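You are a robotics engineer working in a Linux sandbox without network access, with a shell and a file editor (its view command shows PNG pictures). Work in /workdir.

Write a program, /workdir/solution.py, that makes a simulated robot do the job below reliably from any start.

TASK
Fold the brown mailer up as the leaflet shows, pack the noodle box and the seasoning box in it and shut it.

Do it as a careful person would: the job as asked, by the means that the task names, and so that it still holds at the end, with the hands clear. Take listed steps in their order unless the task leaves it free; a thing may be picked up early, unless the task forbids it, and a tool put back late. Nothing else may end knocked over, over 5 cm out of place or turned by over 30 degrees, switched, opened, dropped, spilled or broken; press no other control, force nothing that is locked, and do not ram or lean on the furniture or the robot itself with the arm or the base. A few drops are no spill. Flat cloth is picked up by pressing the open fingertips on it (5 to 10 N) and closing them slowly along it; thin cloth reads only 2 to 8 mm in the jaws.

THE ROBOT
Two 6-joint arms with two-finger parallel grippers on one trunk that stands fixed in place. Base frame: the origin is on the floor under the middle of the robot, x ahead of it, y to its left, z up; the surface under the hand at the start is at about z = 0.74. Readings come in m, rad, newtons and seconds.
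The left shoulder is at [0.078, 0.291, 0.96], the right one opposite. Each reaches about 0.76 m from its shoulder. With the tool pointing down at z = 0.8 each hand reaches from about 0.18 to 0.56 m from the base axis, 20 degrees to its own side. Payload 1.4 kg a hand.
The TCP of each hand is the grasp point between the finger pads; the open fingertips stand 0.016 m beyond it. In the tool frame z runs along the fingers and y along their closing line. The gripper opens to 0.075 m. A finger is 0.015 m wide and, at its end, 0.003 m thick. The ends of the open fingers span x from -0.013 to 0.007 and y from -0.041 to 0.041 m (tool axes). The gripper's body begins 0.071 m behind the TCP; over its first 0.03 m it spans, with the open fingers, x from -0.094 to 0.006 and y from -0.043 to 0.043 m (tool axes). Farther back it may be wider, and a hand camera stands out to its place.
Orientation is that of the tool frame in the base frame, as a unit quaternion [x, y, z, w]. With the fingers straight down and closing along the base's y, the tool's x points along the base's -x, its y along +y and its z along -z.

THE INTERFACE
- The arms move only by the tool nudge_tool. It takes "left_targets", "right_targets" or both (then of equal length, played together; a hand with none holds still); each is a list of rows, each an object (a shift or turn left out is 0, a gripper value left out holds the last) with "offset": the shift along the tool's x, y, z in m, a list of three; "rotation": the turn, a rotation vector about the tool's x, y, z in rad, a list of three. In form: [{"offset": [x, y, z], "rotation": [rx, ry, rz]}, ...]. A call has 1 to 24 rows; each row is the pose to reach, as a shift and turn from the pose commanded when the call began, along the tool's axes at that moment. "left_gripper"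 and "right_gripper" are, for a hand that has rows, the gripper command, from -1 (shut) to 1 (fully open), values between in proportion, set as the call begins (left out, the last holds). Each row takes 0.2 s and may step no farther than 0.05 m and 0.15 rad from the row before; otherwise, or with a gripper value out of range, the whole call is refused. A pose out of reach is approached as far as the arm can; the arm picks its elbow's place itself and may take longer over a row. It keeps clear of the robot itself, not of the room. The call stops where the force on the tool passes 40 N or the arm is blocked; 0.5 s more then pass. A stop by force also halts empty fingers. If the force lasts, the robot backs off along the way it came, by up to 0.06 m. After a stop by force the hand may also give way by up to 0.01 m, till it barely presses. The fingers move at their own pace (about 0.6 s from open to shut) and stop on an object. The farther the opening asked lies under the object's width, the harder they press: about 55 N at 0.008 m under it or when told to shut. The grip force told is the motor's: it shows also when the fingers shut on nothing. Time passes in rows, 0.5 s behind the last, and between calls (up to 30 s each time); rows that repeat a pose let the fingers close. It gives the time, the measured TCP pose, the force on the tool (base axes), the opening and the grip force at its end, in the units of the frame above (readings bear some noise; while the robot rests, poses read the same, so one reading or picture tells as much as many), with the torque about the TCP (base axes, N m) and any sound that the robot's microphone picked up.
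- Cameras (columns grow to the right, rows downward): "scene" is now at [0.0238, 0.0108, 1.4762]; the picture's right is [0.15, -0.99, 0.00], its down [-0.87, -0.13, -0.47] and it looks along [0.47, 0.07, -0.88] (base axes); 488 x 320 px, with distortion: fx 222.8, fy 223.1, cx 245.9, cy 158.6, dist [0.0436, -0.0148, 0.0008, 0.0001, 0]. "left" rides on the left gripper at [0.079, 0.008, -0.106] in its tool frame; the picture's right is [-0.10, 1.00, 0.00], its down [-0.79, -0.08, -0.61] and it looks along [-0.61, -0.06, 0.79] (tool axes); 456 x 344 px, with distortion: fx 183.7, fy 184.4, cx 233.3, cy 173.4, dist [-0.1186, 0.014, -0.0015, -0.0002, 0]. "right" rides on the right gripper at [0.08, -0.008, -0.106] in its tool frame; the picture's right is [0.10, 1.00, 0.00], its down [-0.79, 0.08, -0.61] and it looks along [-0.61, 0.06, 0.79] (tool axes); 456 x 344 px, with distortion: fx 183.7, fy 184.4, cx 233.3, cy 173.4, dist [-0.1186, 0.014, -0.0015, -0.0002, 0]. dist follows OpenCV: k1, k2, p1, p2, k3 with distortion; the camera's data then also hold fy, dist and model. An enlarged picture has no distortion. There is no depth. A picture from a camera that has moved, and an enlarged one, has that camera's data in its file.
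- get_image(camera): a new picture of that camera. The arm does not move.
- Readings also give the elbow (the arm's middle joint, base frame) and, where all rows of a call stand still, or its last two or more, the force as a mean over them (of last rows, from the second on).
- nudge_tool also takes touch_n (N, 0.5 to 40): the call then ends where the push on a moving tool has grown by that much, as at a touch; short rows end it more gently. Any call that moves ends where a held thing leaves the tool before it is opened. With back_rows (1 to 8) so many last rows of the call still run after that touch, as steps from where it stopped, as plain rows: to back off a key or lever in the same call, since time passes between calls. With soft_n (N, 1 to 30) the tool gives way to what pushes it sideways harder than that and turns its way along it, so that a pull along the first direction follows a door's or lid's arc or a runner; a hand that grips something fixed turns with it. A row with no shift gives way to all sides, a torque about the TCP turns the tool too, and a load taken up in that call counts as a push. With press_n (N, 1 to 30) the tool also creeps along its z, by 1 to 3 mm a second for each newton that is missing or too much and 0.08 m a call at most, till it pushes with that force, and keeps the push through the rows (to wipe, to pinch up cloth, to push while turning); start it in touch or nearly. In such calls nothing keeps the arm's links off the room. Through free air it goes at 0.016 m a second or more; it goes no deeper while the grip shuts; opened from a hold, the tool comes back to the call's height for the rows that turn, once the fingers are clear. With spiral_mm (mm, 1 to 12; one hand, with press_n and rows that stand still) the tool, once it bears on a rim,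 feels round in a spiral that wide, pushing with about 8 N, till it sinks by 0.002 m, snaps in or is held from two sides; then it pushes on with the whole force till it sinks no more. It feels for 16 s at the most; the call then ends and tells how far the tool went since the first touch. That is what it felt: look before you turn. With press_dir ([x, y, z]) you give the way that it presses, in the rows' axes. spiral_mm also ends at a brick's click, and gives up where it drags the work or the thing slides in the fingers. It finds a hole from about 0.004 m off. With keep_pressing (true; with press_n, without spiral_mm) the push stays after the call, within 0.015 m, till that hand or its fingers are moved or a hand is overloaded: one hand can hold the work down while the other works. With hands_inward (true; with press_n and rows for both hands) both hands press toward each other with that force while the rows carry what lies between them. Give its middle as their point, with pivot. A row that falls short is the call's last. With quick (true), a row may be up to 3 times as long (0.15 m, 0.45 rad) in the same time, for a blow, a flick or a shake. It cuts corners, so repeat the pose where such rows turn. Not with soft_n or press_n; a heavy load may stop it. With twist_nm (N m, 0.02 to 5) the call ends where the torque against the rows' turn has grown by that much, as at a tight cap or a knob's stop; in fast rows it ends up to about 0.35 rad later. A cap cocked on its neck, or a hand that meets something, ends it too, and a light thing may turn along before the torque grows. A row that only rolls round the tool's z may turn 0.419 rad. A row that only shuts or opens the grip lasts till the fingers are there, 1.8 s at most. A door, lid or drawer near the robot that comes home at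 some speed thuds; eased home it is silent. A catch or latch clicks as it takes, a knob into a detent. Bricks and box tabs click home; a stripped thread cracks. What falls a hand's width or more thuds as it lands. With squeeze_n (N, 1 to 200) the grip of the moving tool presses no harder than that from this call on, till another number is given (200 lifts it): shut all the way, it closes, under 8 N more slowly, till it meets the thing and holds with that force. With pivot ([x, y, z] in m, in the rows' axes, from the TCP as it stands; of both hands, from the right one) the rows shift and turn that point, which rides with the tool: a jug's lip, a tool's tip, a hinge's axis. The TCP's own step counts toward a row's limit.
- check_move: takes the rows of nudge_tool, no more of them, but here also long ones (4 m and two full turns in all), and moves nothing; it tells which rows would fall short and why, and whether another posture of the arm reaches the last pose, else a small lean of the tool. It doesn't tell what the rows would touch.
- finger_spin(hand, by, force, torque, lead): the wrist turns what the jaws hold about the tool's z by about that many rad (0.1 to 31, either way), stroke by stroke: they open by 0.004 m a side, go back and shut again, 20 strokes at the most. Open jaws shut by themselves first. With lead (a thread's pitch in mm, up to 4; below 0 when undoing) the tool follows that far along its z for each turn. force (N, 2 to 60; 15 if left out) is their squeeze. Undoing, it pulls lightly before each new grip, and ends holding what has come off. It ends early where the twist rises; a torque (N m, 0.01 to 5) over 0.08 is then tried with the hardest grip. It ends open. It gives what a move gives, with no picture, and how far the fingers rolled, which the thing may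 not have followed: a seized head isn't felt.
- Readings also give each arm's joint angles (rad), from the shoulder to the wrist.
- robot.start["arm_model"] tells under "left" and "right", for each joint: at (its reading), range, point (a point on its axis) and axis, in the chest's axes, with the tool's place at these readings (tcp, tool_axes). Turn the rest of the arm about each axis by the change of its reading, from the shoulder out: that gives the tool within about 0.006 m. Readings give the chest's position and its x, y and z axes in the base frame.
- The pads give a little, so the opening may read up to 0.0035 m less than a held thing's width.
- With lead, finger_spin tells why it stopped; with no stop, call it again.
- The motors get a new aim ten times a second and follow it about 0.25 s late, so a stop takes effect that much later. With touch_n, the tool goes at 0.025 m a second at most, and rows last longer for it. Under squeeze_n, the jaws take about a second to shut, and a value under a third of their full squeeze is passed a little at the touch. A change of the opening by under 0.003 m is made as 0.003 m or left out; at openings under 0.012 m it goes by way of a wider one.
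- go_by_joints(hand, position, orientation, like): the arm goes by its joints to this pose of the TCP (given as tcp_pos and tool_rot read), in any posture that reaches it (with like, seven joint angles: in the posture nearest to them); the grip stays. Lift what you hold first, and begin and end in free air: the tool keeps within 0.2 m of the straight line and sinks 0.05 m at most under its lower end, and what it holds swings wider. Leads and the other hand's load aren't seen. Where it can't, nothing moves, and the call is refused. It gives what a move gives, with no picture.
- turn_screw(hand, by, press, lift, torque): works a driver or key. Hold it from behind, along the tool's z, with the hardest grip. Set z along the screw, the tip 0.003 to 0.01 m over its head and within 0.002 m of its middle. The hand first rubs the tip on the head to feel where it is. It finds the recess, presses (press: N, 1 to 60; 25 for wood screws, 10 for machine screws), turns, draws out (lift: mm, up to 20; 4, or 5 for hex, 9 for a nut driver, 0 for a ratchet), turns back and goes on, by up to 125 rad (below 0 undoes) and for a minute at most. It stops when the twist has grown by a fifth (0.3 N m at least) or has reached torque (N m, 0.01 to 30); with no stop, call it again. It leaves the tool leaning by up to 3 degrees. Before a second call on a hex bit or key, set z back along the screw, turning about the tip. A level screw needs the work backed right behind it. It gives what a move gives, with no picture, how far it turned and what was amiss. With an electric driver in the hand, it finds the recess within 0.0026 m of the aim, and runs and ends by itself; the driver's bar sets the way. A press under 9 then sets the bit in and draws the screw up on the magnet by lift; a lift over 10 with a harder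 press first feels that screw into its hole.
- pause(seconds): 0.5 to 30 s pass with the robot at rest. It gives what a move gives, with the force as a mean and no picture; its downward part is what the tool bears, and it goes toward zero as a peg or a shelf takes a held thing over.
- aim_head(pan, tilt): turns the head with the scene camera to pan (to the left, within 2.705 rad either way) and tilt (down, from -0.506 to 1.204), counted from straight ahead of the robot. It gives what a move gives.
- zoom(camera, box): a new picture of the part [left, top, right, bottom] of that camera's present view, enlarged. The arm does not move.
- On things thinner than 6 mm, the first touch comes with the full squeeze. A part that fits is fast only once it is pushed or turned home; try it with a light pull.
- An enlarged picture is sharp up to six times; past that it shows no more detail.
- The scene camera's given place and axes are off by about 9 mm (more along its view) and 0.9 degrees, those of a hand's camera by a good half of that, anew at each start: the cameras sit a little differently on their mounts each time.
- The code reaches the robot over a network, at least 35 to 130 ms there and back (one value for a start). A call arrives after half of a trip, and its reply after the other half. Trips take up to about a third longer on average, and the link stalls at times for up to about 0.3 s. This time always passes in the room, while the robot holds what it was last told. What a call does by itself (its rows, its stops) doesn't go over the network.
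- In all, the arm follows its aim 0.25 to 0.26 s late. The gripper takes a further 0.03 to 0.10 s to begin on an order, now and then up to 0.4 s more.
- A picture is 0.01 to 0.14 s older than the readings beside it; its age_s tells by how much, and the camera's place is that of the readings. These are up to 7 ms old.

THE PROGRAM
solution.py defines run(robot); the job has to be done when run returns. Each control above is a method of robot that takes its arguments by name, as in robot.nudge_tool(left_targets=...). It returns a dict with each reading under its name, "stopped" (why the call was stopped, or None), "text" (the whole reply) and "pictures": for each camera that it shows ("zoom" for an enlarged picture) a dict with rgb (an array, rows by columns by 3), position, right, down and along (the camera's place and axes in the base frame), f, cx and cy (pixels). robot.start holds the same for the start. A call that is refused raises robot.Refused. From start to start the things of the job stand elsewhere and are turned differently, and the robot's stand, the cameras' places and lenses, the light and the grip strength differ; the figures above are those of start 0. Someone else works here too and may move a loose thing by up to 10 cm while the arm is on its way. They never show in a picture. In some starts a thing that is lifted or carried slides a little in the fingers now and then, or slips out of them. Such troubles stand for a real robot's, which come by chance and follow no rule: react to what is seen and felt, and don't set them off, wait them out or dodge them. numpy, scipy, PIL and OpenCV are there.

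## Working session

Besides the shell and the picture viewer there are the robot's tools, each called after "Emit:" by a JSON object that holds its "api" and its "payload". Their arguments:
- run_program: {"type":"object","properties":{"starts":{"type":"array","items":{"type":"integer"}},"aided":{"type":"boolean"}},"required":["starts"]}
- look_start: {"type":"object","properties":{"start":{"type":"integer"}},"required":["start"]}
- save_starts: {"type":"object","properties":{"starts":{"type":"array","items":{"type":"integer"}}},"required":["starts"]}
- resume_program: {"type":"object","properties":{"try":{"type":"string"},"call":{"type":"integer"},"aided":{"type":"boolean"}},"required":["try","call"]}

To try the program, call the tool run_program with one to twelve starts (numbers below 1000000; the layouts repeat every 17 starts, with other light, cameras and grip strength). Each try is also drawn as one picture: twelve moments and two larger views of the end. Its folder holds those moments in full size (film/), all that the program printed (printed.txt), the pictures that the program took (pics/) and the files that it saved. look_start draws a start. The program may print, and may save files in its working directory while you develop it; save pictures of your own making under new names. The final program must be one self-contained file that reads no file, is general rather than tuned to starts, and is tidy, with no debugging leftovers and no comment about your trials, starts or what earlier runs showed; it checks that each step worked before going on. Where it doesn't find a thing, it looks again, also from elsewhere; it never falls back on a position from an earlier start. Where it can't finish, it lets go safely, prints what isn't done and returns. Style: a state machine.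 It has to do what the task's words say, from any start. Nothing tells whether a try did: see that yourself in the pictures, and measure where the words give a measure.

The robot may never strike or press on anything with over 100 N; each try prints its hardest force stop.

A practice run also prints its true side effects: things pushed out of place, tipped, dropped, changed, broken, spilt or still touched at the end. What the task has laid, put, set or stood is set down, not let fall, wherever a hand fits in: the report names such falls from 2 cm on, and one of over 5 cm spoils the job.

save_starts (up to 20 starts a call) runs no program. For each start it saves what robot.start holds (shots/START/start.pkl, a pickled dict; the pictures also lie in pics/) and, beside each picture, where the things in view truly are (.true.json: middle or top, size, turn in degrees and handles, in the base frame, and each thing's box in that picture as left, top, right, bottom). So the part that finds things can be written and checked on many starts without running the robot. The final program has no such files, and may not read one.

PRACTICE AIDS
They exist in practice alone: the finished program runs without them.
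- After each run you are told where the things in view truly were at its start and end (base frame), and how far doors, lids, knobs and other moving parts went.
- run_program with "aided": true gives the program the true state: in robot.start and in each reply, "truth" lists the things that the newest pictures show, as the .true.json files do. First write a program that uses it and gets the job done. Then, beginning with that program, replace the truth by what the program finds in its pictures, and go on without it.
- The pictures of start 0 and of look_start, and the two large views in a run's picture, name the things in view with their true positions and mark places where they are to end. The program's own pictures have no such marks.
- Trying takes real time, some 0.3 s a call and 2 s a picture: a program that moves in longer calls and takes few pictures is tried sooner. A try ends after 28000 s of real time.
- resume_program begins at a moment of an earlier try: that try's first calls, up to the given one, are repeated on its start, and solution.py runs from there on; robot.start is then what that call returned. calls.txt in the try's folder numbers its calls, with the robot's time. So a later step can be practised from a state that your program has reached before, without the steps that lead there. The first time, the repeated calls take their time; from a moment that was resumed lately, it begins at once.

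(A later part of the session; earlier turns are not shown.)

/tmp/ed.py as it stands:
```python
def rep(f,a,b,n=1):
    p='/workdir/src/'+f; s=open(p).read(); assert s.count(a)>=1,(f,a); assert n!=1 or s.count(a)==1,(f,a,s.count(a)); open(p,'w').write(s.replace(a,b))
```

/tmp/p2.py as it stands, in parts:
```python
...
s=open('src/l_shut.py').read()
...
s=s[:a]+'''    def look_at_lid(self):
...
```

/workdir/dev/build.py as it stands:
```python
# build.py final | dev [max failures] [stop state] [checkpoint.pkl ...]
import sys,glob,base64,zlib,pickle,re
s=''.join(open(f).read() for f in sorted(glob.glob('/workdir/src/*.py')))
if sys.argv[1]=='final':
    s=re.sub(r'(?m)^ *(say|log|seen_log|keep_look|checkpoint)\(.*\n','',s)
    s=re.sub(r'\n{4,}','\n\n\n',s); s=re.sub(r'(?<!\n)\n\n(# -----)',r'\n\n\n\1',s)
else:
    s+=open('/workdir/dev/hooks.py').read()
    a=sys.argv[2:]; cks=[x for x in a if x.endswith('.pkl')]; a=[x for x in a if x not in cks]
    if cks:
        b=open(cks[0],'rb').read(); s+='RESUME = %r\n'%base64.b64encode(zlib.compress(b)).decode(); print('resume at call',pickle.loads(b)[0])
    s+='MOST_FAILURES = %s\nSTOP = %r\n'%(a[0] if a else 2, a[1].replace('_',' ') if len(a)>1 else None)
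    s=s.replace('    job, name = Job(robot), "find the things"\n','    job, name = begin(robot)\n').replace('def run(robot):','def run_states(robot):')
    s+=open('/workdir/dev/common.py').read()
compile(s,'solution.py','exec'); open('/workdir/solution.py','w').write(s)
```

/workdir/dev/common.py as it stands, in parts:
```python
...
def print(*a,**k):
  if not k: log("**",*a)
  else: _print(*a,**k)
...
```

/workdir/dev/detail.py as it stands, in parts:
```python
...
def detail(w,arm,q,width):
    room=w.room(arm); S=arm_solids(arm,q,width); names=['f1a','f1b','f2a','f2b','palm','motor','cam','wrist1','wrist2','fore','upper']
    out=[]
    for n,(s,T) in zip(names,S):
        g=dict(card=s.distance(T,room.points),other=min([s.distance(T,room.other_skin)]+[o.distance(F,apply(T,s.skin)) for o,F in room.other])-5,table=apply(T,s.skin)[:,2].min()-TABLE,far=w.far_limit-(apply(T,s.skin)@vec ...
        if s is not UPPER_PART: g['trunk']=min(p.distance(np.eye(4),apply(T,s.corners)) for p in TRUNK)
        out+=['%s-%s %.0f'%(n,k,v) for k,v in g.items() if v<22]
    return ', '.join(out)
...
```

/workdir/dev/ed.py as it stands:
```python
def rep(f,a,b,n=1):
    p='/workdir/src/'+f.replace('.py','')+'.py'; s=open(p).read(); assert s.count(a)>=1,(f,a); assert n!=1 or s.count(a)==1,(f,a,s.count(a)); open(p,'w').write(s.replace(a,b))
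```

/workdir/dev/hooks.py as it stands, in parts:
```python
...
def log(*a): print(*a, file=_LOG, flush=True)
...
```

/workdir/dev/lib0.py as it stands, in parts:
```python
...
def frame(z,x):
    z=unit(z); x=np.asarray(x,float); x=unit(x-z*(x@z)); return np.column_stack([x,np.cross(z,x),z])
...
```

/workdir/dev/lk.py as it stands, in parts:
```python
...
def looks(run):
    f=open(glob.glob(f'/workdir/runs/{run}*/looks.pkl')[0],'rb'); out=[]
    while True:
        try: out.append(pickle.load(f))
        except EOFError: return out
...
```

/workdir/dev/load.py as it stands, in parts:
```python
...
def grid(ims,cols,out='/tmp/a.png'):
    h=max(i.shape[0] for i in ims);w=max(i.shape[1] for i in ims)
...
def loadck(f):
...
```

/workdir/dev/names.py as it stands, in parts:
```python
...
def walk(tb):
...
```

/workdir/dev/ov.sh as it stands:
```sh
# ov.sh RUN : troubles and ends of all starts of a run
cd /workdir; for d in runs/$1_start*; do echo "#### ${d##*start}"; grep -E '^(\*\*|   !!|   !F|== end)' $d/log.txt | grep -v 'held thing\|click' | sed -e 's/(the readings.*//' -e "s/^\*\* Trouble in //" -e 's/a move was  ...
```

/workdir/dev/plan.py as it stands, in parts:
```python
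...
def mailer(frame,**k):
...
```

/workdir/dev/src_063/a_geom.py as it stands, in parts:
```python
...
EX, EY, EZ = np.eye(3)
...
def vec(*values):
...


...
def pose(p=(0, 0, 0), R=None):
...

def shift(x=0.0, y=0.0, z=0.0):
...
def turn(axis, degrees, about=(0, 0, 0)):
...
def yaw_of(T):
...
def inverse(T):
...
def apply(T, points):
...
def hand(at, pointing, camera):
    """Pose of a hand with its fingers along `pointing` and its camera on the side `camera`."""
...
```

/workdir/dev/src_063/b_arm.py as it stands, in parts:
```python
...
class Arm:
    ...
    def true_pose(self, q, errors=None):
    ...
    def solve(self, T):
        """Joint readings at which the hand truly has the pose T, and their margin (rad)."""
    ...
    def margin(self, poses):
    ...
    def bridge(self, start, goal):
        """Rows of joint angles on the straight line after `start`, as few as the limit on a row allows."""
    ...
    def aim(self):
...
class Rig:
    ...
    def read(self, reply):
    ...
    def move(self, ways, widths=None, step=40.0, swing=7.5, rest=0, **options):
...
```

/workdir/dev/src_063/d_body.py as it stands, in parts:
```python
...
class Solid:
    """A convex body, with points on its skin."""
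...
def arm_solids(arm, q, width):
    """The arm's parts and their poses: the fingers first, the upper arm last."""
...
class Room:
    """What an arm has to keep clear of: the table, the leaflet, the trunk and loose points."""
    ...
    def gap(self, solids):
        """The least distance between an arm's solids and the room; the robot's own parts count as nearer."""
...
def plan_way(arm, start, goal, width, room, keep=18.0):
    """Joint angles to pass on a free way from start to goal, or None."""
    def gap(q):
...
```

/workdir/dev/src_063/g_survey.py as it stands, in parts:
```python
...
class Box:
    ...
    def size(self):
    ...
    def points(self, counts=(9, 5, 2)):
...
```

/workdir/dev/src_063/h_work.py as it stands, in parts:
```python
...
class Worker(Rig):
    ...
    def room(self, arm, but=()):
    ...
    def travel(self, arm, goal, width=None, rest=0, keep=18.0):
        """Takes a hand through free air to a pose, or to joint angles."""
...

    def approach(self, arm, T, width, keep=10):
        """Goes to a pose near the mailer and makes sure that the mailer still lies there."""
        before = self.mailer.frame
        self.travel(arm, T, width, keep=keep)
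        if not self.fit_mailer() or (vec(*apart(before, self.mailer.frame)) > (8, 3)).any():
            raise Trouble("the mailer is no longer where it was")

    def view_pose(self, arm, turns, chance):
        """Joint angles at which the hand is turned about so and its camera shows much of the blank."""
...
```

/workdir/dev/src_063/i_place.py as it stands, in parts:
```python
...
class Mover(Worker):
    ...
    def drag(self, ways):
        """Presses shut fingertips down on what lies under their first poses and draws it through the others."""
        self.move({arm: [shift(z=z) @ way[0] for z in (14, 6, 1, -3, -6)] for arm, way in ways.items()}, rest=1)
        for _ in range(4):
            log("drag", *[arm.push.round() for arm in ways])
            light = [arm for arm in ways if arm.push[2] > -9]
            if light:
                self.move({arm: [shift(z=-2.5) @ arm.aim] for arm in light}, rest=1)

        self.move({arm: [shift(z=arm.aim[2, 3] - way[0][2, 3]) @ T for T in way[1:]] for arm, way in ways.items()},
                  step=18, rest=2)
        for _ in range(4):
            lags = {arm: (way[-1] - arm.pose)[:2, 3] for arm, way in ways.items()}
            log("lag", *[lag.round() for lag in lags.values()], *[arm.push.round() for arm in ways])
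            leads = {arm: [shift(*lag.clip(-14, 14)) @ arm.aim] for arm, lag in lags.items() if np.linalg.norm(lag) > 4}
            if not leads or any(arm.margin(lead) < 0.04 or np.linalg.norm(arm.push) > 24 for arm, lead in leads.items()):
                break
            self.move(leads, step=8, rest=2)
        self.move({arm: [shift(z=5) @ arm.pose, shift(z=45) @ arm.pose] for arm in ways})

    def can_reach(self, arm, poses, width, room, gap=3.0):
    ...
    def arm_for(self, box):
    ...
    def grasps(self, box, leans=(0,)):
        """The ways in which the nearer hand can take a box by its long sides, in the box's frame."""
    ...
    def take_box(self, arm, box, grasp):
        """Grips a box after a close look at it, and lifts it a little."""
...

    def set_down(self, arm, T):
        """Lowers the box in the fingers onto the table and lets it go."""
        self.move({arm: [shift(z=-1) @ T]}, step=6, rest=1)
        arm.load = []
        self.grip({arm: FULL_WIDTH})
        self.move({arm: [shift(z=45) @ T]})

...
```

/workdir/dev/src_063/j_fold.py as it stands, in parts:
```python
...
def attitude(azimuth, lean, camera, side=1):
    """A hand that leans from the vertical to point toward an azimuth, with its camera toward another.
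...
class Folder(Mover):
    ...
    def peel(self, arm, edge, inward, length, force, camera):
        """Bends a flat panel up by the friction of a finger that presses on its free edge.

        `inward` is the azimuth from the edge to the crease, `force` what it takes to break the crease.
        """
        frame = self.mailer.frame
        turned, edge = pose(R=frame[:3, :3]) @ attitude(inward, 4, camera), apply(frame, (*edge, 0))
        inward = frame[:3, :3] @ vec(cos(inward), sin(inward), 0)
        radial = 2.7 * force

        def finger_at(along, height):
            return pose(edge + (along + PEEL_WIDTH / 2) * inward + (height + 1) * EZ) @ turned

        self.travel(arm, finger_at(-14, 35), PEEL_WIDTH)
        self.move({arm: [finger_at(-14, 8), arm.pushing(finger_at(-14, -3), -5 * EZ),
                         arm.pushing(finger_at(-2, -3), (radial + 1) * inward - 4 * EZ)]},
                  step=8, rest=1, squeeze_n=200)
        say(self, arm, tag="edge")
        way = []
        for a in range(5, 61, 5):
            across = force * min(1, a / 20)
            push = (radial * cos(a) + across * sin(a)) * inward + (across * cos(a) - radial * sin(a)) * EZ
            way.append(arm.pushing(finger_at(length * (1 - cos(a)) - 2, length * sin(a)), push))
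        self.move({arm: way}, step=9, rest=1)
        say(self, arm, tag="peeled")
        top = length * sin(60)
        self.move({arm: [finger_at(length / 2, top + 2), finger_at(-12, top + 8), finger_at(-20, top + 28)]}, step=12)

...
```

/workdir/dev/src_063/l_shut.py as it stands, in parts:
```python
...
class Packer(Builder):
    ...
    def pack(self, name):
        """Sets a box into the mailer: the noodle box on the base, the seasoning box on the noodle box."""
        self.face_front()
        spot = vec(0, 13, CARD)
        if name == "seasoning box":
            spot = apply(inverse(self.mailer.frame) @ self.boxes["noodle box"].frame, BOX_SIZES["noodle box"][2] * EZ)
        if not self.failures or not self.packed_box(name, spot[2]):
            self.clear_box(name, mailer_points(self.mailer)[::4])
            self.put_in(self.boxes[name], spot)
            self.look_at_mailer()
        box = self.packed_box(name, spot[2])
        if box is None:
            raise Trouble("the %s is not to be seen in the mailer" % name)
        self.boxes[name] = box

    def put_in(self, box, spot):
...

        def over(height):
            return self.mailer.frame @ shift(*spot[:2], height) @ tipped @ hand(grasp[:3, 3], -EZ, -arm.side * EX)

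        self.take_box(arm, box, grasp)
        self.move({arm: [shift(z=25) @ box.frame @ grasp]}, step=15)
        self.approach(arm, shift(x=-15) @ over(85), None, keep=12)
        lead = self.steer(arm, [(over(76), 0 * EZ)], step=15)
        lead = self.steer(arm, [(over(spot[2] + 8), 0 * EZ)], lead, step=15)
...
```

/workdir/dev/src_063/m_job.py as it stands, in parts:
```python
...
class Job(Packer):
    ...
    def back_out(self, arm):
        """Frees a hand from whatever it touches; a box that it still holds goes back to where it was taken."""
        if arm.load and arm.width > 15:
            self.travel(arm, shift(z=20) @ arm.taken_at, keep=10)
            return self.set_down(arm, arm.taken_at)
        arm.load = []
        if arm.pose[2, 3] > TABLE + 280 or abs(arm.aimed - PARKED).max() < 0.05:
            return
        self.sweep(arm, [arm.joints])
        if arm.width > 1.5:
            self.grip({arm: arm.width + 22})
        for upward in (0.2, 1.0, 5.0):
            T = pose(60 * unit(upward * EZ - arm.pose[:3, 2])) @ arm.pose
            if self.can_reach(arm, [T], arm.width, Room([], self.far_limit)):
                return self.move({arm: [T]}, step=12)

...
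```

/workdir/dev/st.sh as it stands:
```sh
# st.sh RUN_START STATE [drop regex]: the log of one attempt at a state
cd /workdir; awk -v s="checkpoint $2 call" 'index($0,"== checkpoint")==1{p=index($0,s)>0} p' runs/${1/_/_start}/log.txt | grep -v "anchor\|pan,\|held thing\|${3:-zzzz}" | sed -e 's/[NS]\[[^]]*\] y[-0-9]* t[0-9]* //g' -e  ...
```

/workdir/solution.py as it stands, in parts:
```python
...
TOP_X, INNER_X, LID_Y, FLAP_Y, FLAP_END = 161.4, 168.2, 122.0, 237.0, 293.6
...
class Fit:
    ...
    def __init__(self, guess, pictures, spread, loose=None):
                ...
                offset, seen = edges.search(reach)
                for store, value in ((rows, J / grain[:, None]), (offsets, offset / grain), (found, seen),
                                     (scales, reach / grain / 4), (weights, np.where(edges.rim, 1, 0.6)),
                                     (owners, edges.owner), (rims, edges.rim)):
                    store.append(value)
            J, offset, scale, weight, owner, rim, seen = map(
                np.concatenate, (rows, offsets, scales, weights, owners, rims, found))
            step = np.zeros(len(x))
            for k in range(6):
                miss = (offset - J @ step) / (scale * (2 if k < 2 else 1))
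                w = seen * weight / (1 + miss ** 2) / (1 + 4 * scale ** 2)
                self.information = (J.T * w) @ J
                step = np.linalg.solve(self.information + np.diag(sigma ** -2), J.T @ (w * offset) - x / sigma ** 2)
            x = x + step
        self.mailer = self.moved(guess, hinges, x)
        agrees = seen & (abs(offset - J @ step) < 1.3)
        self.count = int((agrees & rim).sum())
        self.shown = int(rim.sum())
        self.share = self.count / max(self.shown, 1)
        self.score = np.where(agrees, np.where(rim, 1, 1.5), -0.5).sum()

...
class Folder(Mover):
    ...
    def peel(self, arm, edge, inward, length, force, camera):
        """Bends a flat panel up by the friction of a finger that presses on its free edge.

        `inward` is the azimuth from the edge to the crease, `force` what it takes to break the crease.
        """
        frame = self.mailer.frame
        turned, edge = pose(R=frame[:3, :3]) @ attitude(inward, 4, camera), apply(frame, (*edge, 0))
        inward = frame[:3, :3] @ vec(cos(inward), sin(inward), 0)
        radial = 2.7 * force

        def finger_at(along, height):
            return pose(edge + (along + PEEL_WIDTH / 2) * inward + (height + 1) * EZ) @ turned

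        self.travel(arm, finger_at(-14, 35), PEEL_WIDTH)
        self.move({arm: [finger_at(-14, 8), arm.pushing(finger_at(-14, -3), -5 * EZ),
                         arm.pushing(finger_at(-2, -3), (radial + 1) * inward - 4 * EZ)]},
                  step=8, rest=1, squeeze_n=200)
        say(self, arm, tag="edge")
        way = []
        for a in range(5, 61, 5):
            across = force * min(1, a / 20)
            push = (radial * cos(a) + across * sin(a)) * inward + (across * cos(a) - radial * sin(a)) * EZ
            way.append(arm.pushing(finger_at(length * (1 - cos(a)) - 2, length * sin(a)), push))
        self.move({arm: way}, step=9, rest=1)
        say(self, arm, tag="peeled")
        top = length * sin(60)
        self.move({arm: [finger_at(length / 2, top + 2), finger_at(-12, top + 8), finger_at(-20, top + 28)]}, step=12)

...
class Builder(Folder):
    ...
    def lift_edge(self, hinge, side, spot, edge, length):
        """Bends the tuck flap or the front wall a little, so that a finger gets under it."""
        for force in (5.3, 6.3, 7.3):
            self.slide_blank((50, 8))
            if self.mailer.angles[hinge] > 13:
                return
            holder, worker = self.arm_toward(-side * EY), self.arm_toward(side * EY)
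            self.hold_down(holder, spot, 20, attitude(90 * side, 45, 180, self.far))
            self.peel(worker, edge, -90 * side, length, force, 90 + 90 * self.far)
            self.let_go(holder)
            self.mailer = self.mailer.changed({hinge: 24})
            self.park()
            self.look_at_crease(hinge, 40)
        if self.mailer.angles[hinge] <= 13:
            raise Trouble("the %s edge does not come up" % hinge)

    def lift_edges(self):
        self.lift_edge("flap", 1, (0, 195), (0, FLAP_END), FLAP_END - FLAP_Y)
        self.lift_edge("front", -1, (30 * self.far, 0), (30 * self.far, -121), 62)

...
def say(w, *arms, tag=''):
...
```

```bash
cd /workdir && ls runs/063_start151/pics | grep png | tail -46 | tr '\n' ' '; cat > /tmp/t1.py <<'E'
exec(open('/workdir/dev/load.py').read())
for f in ('ck_pack_noodle_box','ck_pack_noodle_box1'):
    w=loadck('/workdir/runs/063_start151/%s.pkl'%f); print({n:(b.frame[:2,3].round(),round(yaw_of(b.frame))) for n,b in w.boxes.items()},w.near_edge)
F=open('/workdir/runs/063_start151/looks.pkl','rb'); ims=[]
while 1:
    try: r=pickle.load(F)
    except EOFError: break
    if r[0] in (461,475,479): ims.append(r[1][0]['rgb'][:,:,::-1])
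grid(ims,3)
# the carry path
w=loadck('/workdir/runs/063_start151/ck_pack_noodle_box.pkl'); box=w.boxes['noodle box']; arm=w.left; grasp=w.grasps(box)[0]
T=box.frame@grasp; del w.boxes['noodle box']; arm.load=[Solid(apply(inverse(T), box.points((2,2,2))))]
spot=vec(0,13,3); tipped = turn(EX, 14, (0, -box.size[1] / 2, 0))
G=shift(x=-15)@w.mailer.frame @ shift(*spot[:2], 85) @ tipped @ hand(grasp[:3, 3], -EZ, -arm.side * EX)
q0=arm.solve(shift(z=25)@T)[0]; way=plan_way(arm,q0,arm.solve(G)[0],54,w.room(arm),12)
for a,b in zip([q0]+way,way):
    print([arm.true_pose(q)[:3,3].round().tolist() for q in arm.bridge(a,b)])
E
python3 /tmp/t1.py
```

```text
381_zoom.png 385_zoom.png 402_zoom.png 432_zoom.png 446_zoom.png 447_zoom.png 449_zoom.png 453_zoom.png 468_zoom.png 497_zoom.png 511_zoom.png 512_zoom.png 513_zoom.png 515_left.png 526_zoom.png 530_zoom.png 531_zoom.png 532_zoom.png 533_zoom.png 534_zoom.png 536_left.png 544_zoom.png 555_zoom.png 556_zoom.png 557_zoom.png 558_zoom.png 560_right.png 567_zoom.png 578_zoom.png 579_zoom.png 580_zoom.png 583_zoom.png 587_zoom.png 603_zoom.png 610_zoom.png 611_zoom.png 614_zoom.png 618_zoom.png 639_zoom.png 647_zoom.png 649_right.png 650_zoom.png 669_right.png 672_zoom.png 676_zoom.png 719_right.png {'noodle box': (array([423., 469.]), 180), 'seasoning box': (array([ 376., -448.]), 179)} 245.0
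{'seasoning box': (array([ 376., -448.]), 179)} 245.0
[[443.0, 438.0, 794.0], [460.0, 404.0, 818.0], [472.0, 368.0, 842.0], [479.0, 330.0, 866.0], [481.0, 292.0, 891.0], [479.0, 254.0, 915.0], [472.0, 216.0, 939.0], [460.0, 180.0, 963.0], [444.0, 146.0, 986.0], [424.0, 114.0, 1010.0], [400.0, 86.0, 1032.0], [374.0, 61.0, 1054.0], [345.0, 40.0, 1076.0], [314.0, 24.0, 1097.0]]
[[328.0, 11.0, 1059.0], [339.0, 2.0, 1020.0], [349.0, -3.0, 979.0], [355.0, -5.0, 937.0], [359.0, -3.0, 895.0]]
[[367.0, -4.0, 865.0], [374.0, -3.0, 836.0]]
```

```bash
cd /workdir && python3 - <<'E'
import cv2,numpy as np
d='runs/063_start139/pics/'
import os
fs=sorted(f for f in os.listdir(d) if f.endswith('png') and 69<=int(f[:3])<=100); print(fs)
ims=[cv2.resize(cv2.imread(d+f),(456,344)) for f in fs if f[:3] in('070','072','084','086','087','088')][:4]
cv2.imwrite('/tmp/a.png',np.hstack(ims))
E
bash dev/st.sh 063_139 make_room1 | cut -c1-200; cat > /tmp/t1.py <<'E'
exec(open('/workdir/dev/load.py').read())
for f in ('ck_make_room','ck_make_room1','ck_slide_blank'):
    w=loadck('/workdir/runs/063_start139/%s.pkl'%f); print({n:(b.frame[:2,3].round(),round(yaw_of(b.frame))) for n,b in w.boxes.items()},w.near_edge)
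w=loadck('/workdir/runs/063_start139/ck_make_room.pkl'); b=w.boxes['seasoning box']
for g in w.grasps(b,(0,15,-15,30,-30,45,-45)): print((b.frame@g)[:3,[0,2]].T.ravel().round(2))
E
python3 /tmp/t1.py
```

```text
['069_zoom.png', '070_zoom.png', '072_right.png', '080_zoom.png', '082_zoom.png', '083_zoom.png', '084_zoom.png', '085_zoom.png', '088_right.png', '100_zoom.png']
== checkpoint make_room1 call 68 t 102 M[329, -82] y-34 
 look#69 0.96 n223 off[-6 -0] -0.5 
box by hand [0.8 -1.4] -0.1227357401382676
{'noodle box': (array([352., 301.]), 139), 'seasoning box': (array([ 266., -323.]), 168)} 220.0
{'seasoning box': (array([ 269., -336.]), 168), 'noodle box': (array([349., 471.]), 180)} 220.0
{'noodle box': (array([350., 471.]), 180), 'seasoning box': (array([ 348., -446.]), 179)} 220.0
[-0.98  0.21  0.    0.    0.   -1.  ]
[-0.95  0.2   0.26 -0.25  0.05 -0.97]
[-0.85  0.18  0.5  -0.49  0.1  -0.87]
[-0.69  0.15  0.71 -0.69  0.15 -0.71]
```

View /tmp/a.png

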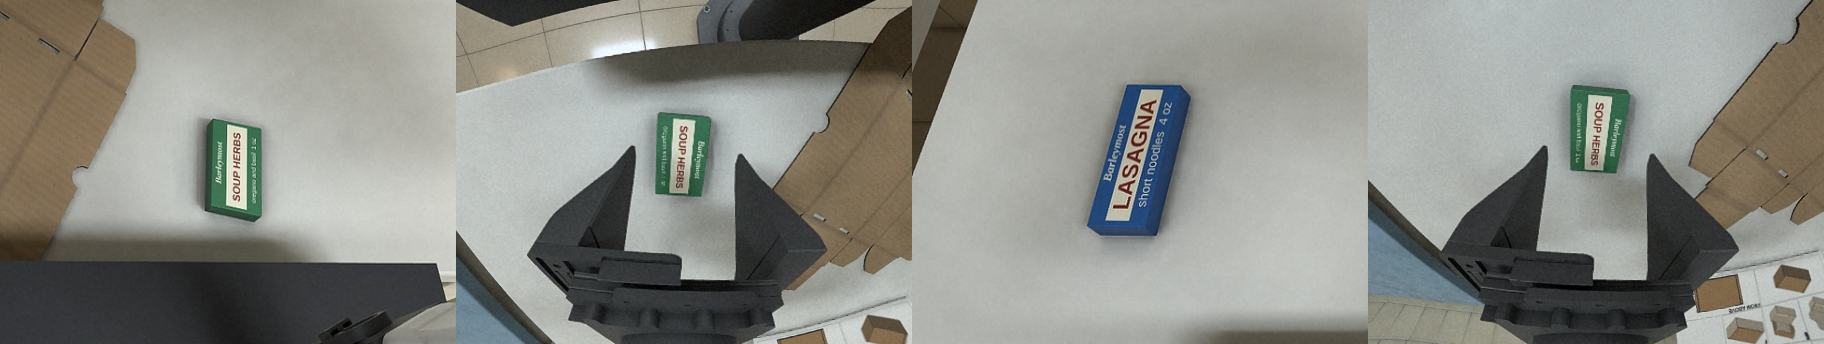

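```bash
cd /workdir && python3 - <<'E'
exec(open('/workdir/dev/ed.py').read())
rep('h_work','''    def approach(self, arm, T, width, keep=10):
        """Goes to a pose near the mailer and makes sure that the mailer still lies there."""
        before = self.mailer.frame
        self.travel(arm, T, width, keep=keep)
        if not''','''    def approach(self, arm, T, width, keep=10):
        self.travel(arm, T, width, keep=keep)
        self.confirm_mailer()

    def confirm_mailer(self):
        """Makes sure that the mailer still lies where it was."""
        before = self.mailer.frame
        if not''')
rep('i_place','''            if not leads or any(arm.margin(lead) < 0.04 or np.linalg.norm(arm.push) > 24 for arm, lead in leads.items()):
                break
            self.move(leads, step=8, rest=2)
''','''            leads = {arm: [T] for arm, T in leads.items() if np.linalg.norm(arm.push) < 24
                     and self.can_reach(arm, [shift(z=20) @ T], 0, Room([], self.far_limit), gap=4)}
            if not leads:
                break
            self.move(leads, step=8, rest=2)
''')
rep('i_place','''leads = {arm: [shift(*lag.clip(-14, 14)) @ arm.aim] for''','''leads = {arm: shift(*lag.clip(-14, 14)) @ arm.aim for''')
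rep('i_place','''rest=1)

        self.move({arm: [shift(z=arm.aim''','''rest=1)
        self.move({arm: [shift(z=arm.aim''')
rep('i_place','''    def set_down(self, arm, T):''','''    def carry(self, arm, goal):
        """Takes the box in the fingers straight to a pose, low over the table, or else round what is in the way."""
        stops = zip(np.linspace(arm.aim[:3, 3], goal[:3, 3], 10), np.linspace(arm.aimed, arm.solve(goal)[0], 10))
        way = [pose(at, arm.true_pose(q)[:3, :3]) for at, q in stops][1:]
        if self.can_reach(arm, way, arm.width, self.room(arm)):
            self.move({arm: way}, step=25)
        else:
            log("carry by travel")
            self.travel(arm, goal, keep=10)

    def set_down(self, arm, T):''')
rep('l_shut','''        def over(height):
            return self.mailer.frame @ shift(*spot[:2], height) @ tipped @ hand(grasp[:3, 3], -EZ, -arm.side * EX)

        self.take_box(arm, box, grasp)
        self.move({arm: [shift(z=25) @ box.frame @ grasp]}, step=15)
        self.approach(arm, shift(x=-15) @ over(85), None, keep=12)
''','''        def over(height, aside=0, before=0):
            at = shift(spot[0] - arm.side * aside, spot[1] - before, height)
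            return self.mailer.frame @ at @ tipped @ hand(grasp[:3, 3], -EZ, -arm.side * EX)

        self.take_box(arm, box, grasp)
        self.carry(arm, over(18, 205, 15))
        self.confirm_mailer()
        self.move({arm: [over(86, 195, 15), over(86, 0, 15)]}, step=20)
''')
rep('l_shut','''BOX_SIZES["noodle box"][2] * EZ)
''','''BOX_SIZES["noodle box"][2] * EZ)
            spot[:2] = spot[:2].clip((-25, -5), (25, 15))
''')
rep('m_job','''            self.travel(arm, shift(z=20) @ arm.taken_at, keep=10)
''','''            self.carry(arm, shift(z=15) @ arm.taken_at)
''')
rep('j_fold','attitude(inward, 4, camera)','attitude(inward, 8, camera)')
s=open('dev/ov.sh').read().replace("grep -v 'held thing\\|click'","grep -v '^   !!.*held thing\\|^   !! #[0-9]* heard: [click, ]*$'"); open('dev/ov.sh','w').write(s)
E
cat > /tmp/t1.py <<'E'
__name__='x'
exec(open('/workdir/dev/detail.py').read())
for f in sorted(glob.glob('/workdir/runs/063_start*/ck_pack_*_box.pkl')):
    w=loadck(f); name='noodle box' if 'noodle' in f else 'seasoning box'; box=w.boxes[name]; arm=w.arm_for(box); gs=w.grasps(box)
    if not gs: print(f,'no grasp'); continue
    grasp=gs[0]; T=box.frame@grasp; del w.boxes[name]; arm.load=[Solid(apply(inverse(T), box.points((2,2,2))))]; arm.width=box.size[1]
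    arm.aimed=arm.joints=arm.solve(shift(z=12)@T)[0]; out=[]
    def mv(ways,**k):
        rows=w.rows(ways,25)[arm]; r=w.room(arm); out.append('%.0f/%.2f'%(min(r.gap(arm_solids(arm,q,arm.width)) for q in rows),min(arm.margin([arm.true_pose(q)]) for q in rows))+' n%d'%len(rows)); arm.aimed=rows[-1]
    w.move=mv; w.travel=lambda *a,**k:out.append('TRAVEL')
    spot=vec(0,13,3); tipped = turn(EX, 14, (0, -box.size[1] / 2, 0))
    over=lambda height,aside=0,before=0:w.mailer.frame@shift(spot[0]-arm.side*aside,spot[1]-before,height)@tipped@hand(grasp[:3,3],-EZ,-arm.side*EX)
    w.carry(arm,over(18,205,15)); mv({arm:[over(86,195,15)]}); mv({arm:[over(86,0,15)]})
    print(f[18:26],name[0],arm.name,box.frame[:2,3].round(),round(yaw_of(box.frame)),out)
E
python3 /tmp/t1.py
```

```text
start136 n left [458. 469.] 1 ['6/0.34 n18', '17/0.88 n3', '17/0.42 n8']
start136 s right [ 310. -452.] 179 ['11/0.77 n18', '20/0.82 n3', '17/0.46 n8']
start137 n left [380. 464.] 1 ['6/0.68 n18', '16/0.84 n3', '16/0.43 n8']
start137 s right [ 461. -470.] 122 ['7/0.34 n27', '18/0.83 n3', '17/0.47 n8']
start138 n left [406. 466.] 1 ['5/0.67 n18', '15/0.80 n3', '15/0.46 n8']
start138 s right [ 359. -453.] 179 ['12/0.81 n18', '18/0.86 n3', '17/0.43 n8']
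start139 n left [350. 471.] 180 ['10/0.79 n18', '15/0.82 n3', '15/0.46 n8']
start139 s right [ 348. -446.] 179 ['10/0.71 n18', '17/0.75 n3', '17/0.51 n8']
start141 n left [277. 537.] 58 ['10/0.79 n27', '15/0.85 n3', '15/0.47 n8']
start141 s right [ 389. -449.] 180 ['10/0.69 n18', '21/0.84 n3', '17/0.42 n8']
start142 n left [349. 468.] 6 ['11/0.80 n18', '15/0.84 n3', '15/0.47 n8']
start142 s right [ 401. -447.] 0 ['8/0.62 n18', '17/0.82 n3', '17/0.45 n8']
start143 n left [462. 527.] 1 ['7/0.24 n18', '15/0.86 n3', '15/0.47 n8']
start143 s right [ 464. -450.] 0 ['3/0.37 n18', '18/0.85 n3', '17/0.42 n8']
start144 n left [460. 466.] 179 ['5/0.37 n18', '15/0.83 n3', '15/0.45 n8']
start144 s right [ 463. -450.] 0 ['4/0.37 n18', '18/0.82 n3', '17/0.48 n8']
start148 n left [428. 598.] 112 ['12/0.22 n18', '16/0.86 n3', '16/0.40 n8']
start148 s right [ 465. -449.] 179 ['6/0.35 n18', '19/0.87 n3', '17/0.39 n8']
start149 n left [413. 470.] 179 ['6/0.62 n18', '15/0.80 n3', '15/0.49 n8']
carry by travel
start149 s right [ 461. -449.] 179 ['TRAVEL', '17/0.36 n13', '17/0.43 n8']
start150 n left [363. 555.] 180 ['10/0.55 n18', '15/0.89 n3', '15/0.39 n8']
start150 s right [ 455. -455.] 0 ['5/0.46 n18', '18/0.78 n3', '17/0.50 n8']
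start151 n left [423. 469.] 180 ['6/0.49 n18', '15/0.85 n3', '15/0.42 n8']
start151 s right [ 376. -448.] 179 ['10/0.71 n18', '18/0.85 n3', '17/0.45 n8']
```

```bash
cd /workdir && python3 - <<'E'
exec(open('/workdir/dev/ed.py').read())
rep('l_shut','''        self.carry(arm, over(18, 205, 15))
''','''        self.move({arm: [shift(z=10) @ arm.aim]})
        self.carry(arm, over(24, 205, 15))
''')
E
python3 dev/build.py final && python3 dev/names.py; python3 dev/build.py dev 4; timeout 200 python3 dev/dry.py runs/063_start149/ck_pack_noodle_box.pkl | tail -8;  timeout 200 python3 dev/dry.py runs/063_start149/ck_slide_blank.pkl 2>&1| head -4; python3 dev/build.py dev 1 fold_the_back_wall runs/063_start139/ck_lift_edges.pkl; cat dev/common.py
```

```text
unknown attrs {'CORNER', 'PITCH'}
unused ['run']
long lines [987, 1240, 1839, 1841, 1973, 1974, 1986] lines 2228
    [0, 0] 0s margin 9.00  gap 999 
pack the noodle box    [15, 101] 1s margin 0.19 l:put_in gap 0 l:put_in
pack the seasoning box    [30, 201] 2s margin 0.10 r:put_in gap 12 r:take_box
fold the right wing    [47, 344] 2s margin 0.28 r:fold_wing gap 30 l:let_loose
fold the left wing    [64, 486] 2s margin 0.28 r:let_loose gap 30 r:pinch
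shut the lid** The mailer is folded, packed and shut.
    [100, 819] 2s margin 0.10 r:<lambda> gap 11 l:block_back

    [0, 0] 0s margin 9.00  gap 999 
slide the blank    [9, 86] 1s margin 0.28 l:slide_blank gap 30 r:slide_blank
calibrate the armsTraceback (most recent call last):
  File "/workdir/dev/dry.py", line 43, in <module>
resume at call 185
class Stop(Exception): pass
def begin(robot):
  if RESUME is None: return Job(Spy(robot)), "find the things"
  w=restore(robot,RESUME,Job); return w, w.state
_ck=checkpoint
def checkpoint(w,name):
  w.state=name; _ck(w,name.replace(' the','').replace(' ','_')+('%d'%w.failures if w.failures else ''))
  if name==STOP: raise Stop()
_print=print
def print(*a,**k):
  if not k: log("**",*a)
  else: _print(*a,**k)
def run(robot):
  try: run_states(robot)
  except Stop: pass
  except Exception: log('** CRASH',traceback.format_exc()[-900:])
  log('== end cpu %.0f'%time.process_time())
```

Emit:
{"api": "resume_program", "payload": {"try": "063_start139", "call": 185, "aided": true}}

```text
start 139: the program ran to its end; ended at 454 s after 62 calls; force stops 0; side effects: none; picture: runs/064_start139/film.png
truly, at the start (base frame, m): brown mailer middle [0.329, -0.082, 0.741], turned -34.0 degrees; noodle box middle [0.351, 0.305, 0.751], turned -41.0 degrees; brown mailer inside top [0.332, -0.079, 0.743], turned -34.0 degrees; seasoning box middle [0.267, -0.331, 0.749], turned -11.0 degrees; brown mailer left back ear middle [0.279, 0.06, 0.741], turned to 0.0 degrees (shut 90.0, open 0.0); brown mailer left outer wall middle [0.222, -0.009, 0.741], turned to -0.0 degrees (shut 90.0, open 0.0); brown mailer left wall top middle [0.193, 0.01, 0.741], turned to -0.0 degrees (shut 90.0, open 0.0); brown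 mailer left lid wing middle [0.339, 0.129, 0.741], turned to 0.0 degrees (shut 90.0, open 0.0); brown mailer left inner wall middle [0.165, 0.03, 0.741], turned to -0.0 degrees (shut 90.0, open 0.0); brown mailer back wall middle [0.38, -0.007, 0.741], turned to -0.0 degrees (shut 90.0, open 0.0); brown mailer lid middle [0.43, 0.066, 0.741], turned to -0.0 degrees (shut 90.0, open 0.0); brown mailer left front ear middle [0.179, -0.088, 0.741], turned to -0.0 degrees (shut 90.0, open 0.0); brown mailer right front ear middle [0.38, -0.224, 0.741], turned to -0.0 degrees (shut 90.0, open 0.0); brown mailer front wall middle [0.279, -0.157, 0.741], turned to 0.0 degrees (shut 90.0, open 0.0); brown mailer tuck flap middle [0.478, 0.137, 0.741], turned to -0.0 degrees (shut 90.0, open 0.0); brown mailer right outer wall middle [0.437, -0.155, 0.741], turned to -0.0 degrees (shut 90.0, open 0.0)
truly, at the end (base frame, m): brown mailer middle [0.397, -0.006, 0.741], turned -4.0 degrees; noodle box middle [0.352, 0.473, 0.751], turned 0.0 degrees; brown mailer inside top [0.398, -0.002, 0.743], turned -4.0 degrees; seasoning box middle [0.358, -0.447, 0.749], turned 0.0 degrees
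truly, parts that move: brown mailer left back ear turns from 90 (shut) to 0 (open) degrees: 0 at the start, 0 to 0.2 on the way, 0.2 at the end; brown mailer left outer wall turns from 90 (shut) to 0 (open) degrees: -0 at the start, -0 to 0.3 on the way, 0.2 at the end; brown mailer left wall top turns from 90 (shut) to 0 (open) degrees: -0 at the start, -0.1 to -0 on the way, -0 at the end; brown mailer left lid wing turns from 90 (shut) to 0 (open) degrees: 0 at the start, -0.1 to 0.1 on the way, 0.1 at the end; brown mailer left inner wall turns from 90 (shut) to 0 (open) degrees: -0 at the start, -0 to -0 on the way, 0 at the end; brown mailer back wall turns from 90 (shut) to 0 (open) degrees: -0 at the start, -0 to 0.1 on the way, 0 at the end; brown mailer lid turns from 90 (shut) to 0 (open) degrees: -0 at the start, -0 to -0 on the way, -0 at the end; brown mailer left front ear turns from 90 (shut) to 0 (open) degrees: -0 at the start, -0 to 0.2 on the way, 0.1 at the end
```

```bash
cd /workdir; grep -E "edge |peeled|hold |Trouble|F=|checkpoint" runs/064_start139/log.txt | grep -v "let go" | cut -c1-150
```

```text
== checkpoint lift_edges call 185 t 306 M[397, -8, 742] y-4.0 t0 
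#191 321s hold r [ -2.5 195.1   3. ] P[ -0.   2. -25.] w0 M[397, -8, 742] y-4.0 t0 
#195 330s edge l [  0.4 277.9   0.8] P[  1. -15.  -7.] w31 M[397, -8, 742] y-4.0 t0 
#196 334s peeled l [  0.5 258.1  44.3] P[  1. -13.  -1.] w31 M[397, -8, 742] y-4.0 t0 T=50
#209 360s hold l [28.9 -0.9  3.9] P[  0.  -2. -23.] w0 M[397, -8, 741] y-4.0 t0 
#212 368s edge r [  30.5 -105.5    1.1] P[ 1. 15. -4.] w31 M[397, -8, 741] y-4.0 t0 
#213 371s peeled r [ 39.6 -42.1  56.7] P[-1. -1. -1.] w30 M[397, -8, 741] y-4.0 t0 
   look#219 0.93 n248 off[-6. -2.] -0.8 F=0/0
#223 394s hold l [28.5 -1.6  4.2] P[  0.  -1. -24.] w0 M[397, -8, 741] y-4.0 t0 
#226 402s edge r [  31.  -105.7    0.1] P[ 0. 18. -2.] w31 M[397, -8, 741] y-4.0 t0 
#227 405s peeled r [ 39.6 -37.1  56.7] P[-0. -0. -1.] w30 M[397, -6, 741] y-4.0 t0 F=7
   look#233 0.94 n251 off[-6. -2.] -0.7 F=6/7
#237 428s hold l [27.1 -0.3  3.9] P[  0.  -2. -24.] w0 M[397, -6, 741] y-4.0 t0 F=7
#240 436s edge r [  27.6 -104.5    2.7] P[ 1. 20. -0.] w32 M[397, -6, 741] y-4.0 t0 F=8
#241 440s peeled r [ 32.5 -46.9  52.8] P[ 1.  5. -1.] w30 M[397, -6, 741] y-4.0 t0 F=86
   look#247 0.95 n251 off[-6. -1.] -0.7 F=41/42
== checkpoint fold_back_wall call 247 t 454 M[397, -6, 741] y-4.0 t0 
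```

```bash
cd /workdir && python3 - <<'E'
exec(open('/workdir/dev/ed.py').read())
rep('j_fold','attitude(inward, 8, camera)','attitude(inward, 4, camera)')
E
python3 dev/build.py dev 1 fold_the_back_wall runs/063_start139/ck_lift_edges.pkl && python3 - <<'E'
s=open('/workdir/solution.py').read()
a='''        self.move({arm: way}, step=9, rest=1)
        say(self, arm, tag="peeled")
'''
assert a in s
s=s.replace(a,'''        for k in range(6):
            self.move({arm: way[k:k+1]}, step=9)
            say(self, arm, tag="a%d aim %s"%(5*k+5,apply(inverse(self.mailer.frame),arm.aim[:3,3])))
        way=way[6:]
'''+a)
s=s.replace('''        self.lift_edge("flap", 1, (0, 195), (0, FLAP_END), FLAP_END - FLAP_Y)\n''','')
s=s.replace("for force in (5.3, 6.3, 7.3):","for force in (5.3, 6.8):")
open('/workdir/solution.py','w').write(s)
E
```

```text
resume at call 185
```

Emit:
{"api": "resume_program", "payload": {"try": "063_start139", "call": 185, "aided": true}}

```text
start 139: the program ran to its end; ended at 388 s after 42 calls; force stops 0; side effects: none; picture: runs/065_start139/film.png
truly, at the start (base frame, m): brown mailer middle [0.329, -0.082, 0.741], turned -34.0 degrees; noodle box middle [0.351, 0.305, 0.751], turned -41.0 degrees; brown mailer inside top [0.332, -0.079, 0.743], turned -34.0 degrees; seasoning box middle [0.267, -0.331, 0.749], turned -11.0 degrees; brown mailer left back ear middle [0.279, 0.06, 0.741], turned to 0.0 degrees (shut 90.0, open 0.0); brown mailer left outer wall middle [0.222, -0.009, 0.741], turned to -0.0 degrees (shut 90.0, open 0.0); brown mailer left wall top middle [0.193, 0.01, 0.741], turned to -0.0 degrees (shut 90.0, open 0.0); brown mailer left lid wing middle [0.339, 0.129, 0.741], turned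 to 0.0 degrees (shut 90.0, open 0.0); brown mailer left inner wall middle [0.165, 0.03, 0.741], turned to -0.0 degrees (shut 90.0, open 0.0); brown mailer back wall middle [0.38, -0.007, 0.741], turned to -0.0 degrees (shut 90.0, open 0.0); brown mailer lid middle [0.43, 0.066, 0.741], turned to -0.0 degrees (shut 90.0, open 0.0); brown mailer left front ear middle [0.179, -0.088, 0.741], turned to -0.0 degrees (shut 90.0, open 0.0); brown mailer right front ear middle [0.38, -0.224, 0.741], turned to -0.0 degrees (shut 90.0, open 0.0); brown mailer front wall middle [0.279, -0.157, 0.741], turned to 0.0 degrees (shut 90.0, open 0.0); brown mailer tuck flap middle [0.478, 0.137, 0.741], turned to -0.0 degrees (shut 90.0, open 0.0); brown mailer right outer wall middle [0.437, -0.155, 0.741], turned to -0.0 degrees (shut 90.0, open 0.0)
truly, at the end (base frame, m): brown mailer middle [0.397, -0.008, 0.741], turned -4.0 degrees; noodle box middle [0.352, 0.473, 0.751], turned 0.0 degrees; brown mailer inside top [0.398, -0.004, 0.743], turned -4.0 degrees; seasoning box middle [0.358, -0.447, 0.749], turned 0.0 degrees
truly, parts that move: brown mailer left back ear turns from 90 (shut) to 0 (open) degrees: 0 at the start, 0 to 0.2 on the way, 0.2 at the end; brown mailer left outer wall turns from 90 (shut) to 0 (open) degrees: -0 at the start, -0 to -0 on the way, 0 at the end; brown mailer left wall top turns from 90 (shut) to 0 (open) degrees: -0 at the start, -0 to -0 on the way, -0 at the end; brown mailer left lid wing turns from 90 (shut) to 0 (open) degrees: 0 at the start, 0 to 0 on the way, 0 at the end; brown mailer left inner wall turns from 90 (shut) to 0 (open) degrees: -0 at the start, -0 to -0 on the way, -0 at the end; brown mailer back wall turns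 from 90 (shut) to 0 (open) degrees: -0 at the start, -0 to -0 on the way, 0 at the end; brown mailer lid turns from 90 (shut) to 0 (open) degrees: -0 at the start, -0 to -0 on the way, -0 at the end; brown mailer left front ear turns from 90 (shut) to 0 (open) degrees: -0 at the start, -0 to 0.1 on the way, 0.1 at the end
```

```bash
cd /workdir && grep -E "edge |peeled|hold |Trouble|aim|checkpoint" runs/065_start139/log.txt | grep -v "let go" | cut -c1-170
```

```text
== checkpoint lift_edges call 185 t 306 M[397, -8, 742] y-4.0 t0 
#190 318s hold l [28.  -0.1  3.8] P[  0.  -3. -25.] w0 M[397, -8, 741] y-4.0 t0 
#194 329s edge r [  30.5 -105.7   -0.7] P[ 1. 15. -3.] w31 M[397, -8, 741] y-4.0 t0 
#195 330s a5 aim [ 40.7 -60.   16.7] r [  31.5 -105.3    3.1] P[ 0. 13.  7.] w31 M[397, -8, 741] y-4.0 t0 F=3
#196 330s a10 aim [ 40.7 -58.8  22.3] r [  31.3 -104.8    7.1] P[ 0. 13.  8.] w31 M[397, -8, 741] y-4.0 t0 F=7
#197 331s a15 aim [ 40.7 -56.6  27.9] r [  31.3 -103.9   13.7] P[ 0. 14.  6.] w31 M[397, -8, 741] y-4.0 t0 F=13
#198 332s a20 aim [ 40.9 -53.6  33.4] r [  31.4 -103.    18.1] P[ 0. 14.  6.] w31 M[397, -8, 741] y-4.0 t0 F=17
#199 333s a25 aim [ 40.9 -52.2  37.2] r [  31.1 -101.    23.5] P[ 0. 14.  5.] w31 M[397, -8, 741] y-4.0 t0 F=22
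#200 334s a30 aim [ 40.9 -50.6  40.6] r [ 30.8 -99.1  27.5] P[ 0. 14.  4.] w31 M[397, -8, 741] y-4.0 t0 F=26
#201 336s peeled r [ 40.2 -39.8  54.2] P[-0. -0. -1.] w30 M[397, -8, 741] y-4.0 t0 F=8
#211 358s hold l [26.9 -0.6  4.3] P[  1.  -2. -24.] w0 M[397, -8, 741] y-4.0 t0 F=8
#214 367s edge r [  26.4 -105.4    1.3] P[ 1. 19. -3.] w31 M[397, -8, 741] y-4.0 t0 F=4
#215 368s a5 aim [ 43.  -47.   21.1] r [  27.5 -104.6    6. ] P[ 1. 17.  4.] w31 M[397, -8, 741] y-4.0 t0 F=9
#216 368s a10 aim [ 43.  -45.5  26.8] r [  27.7 -103.3   11.6] P[ 1. 17.  5.] w31 M[397, -8, 741] y-4.0 t0 F=14
#217 369s a15 aim [ 43.1 -43.1  32.5] r [  27.5 -101.7   17.8] P[ 2. 18.  4.] w31 M[397, -8, 741] y-4.0 t0 F=20
#218 370s a20 aim [ 43.2 -39.8  38.2] r [ 27.5 -99.7  23.5] P[ 2. 18.  4.] w31 M[397, -8, 741] y-4.0 t0 F=26
#219 371s a25 aim [ 43.3 -38.5  41.6] r [ 27.7 -97.2  27.8] P[ 2. 18.  2.] w31 M[397, -8, 741] y-4.0 t0 F=30
#220 372s a30 aim [ 43.2 -37.1  44.6] r [ 27.6 -94.7  31.9] P[ 1. 17.  2.] w31 M[397, -8, 741] y-4.0 t0 F=35
#221 374s peeled r [ 31.8 -52.3  54.4] P[ 1.  8. -6.] w30 M[397, -8, 741] y-4.0 t0 F=80
== checkpoint fold_back_wall call 227 t 388 M[397, -8, 741] y-4.0 t0 
```

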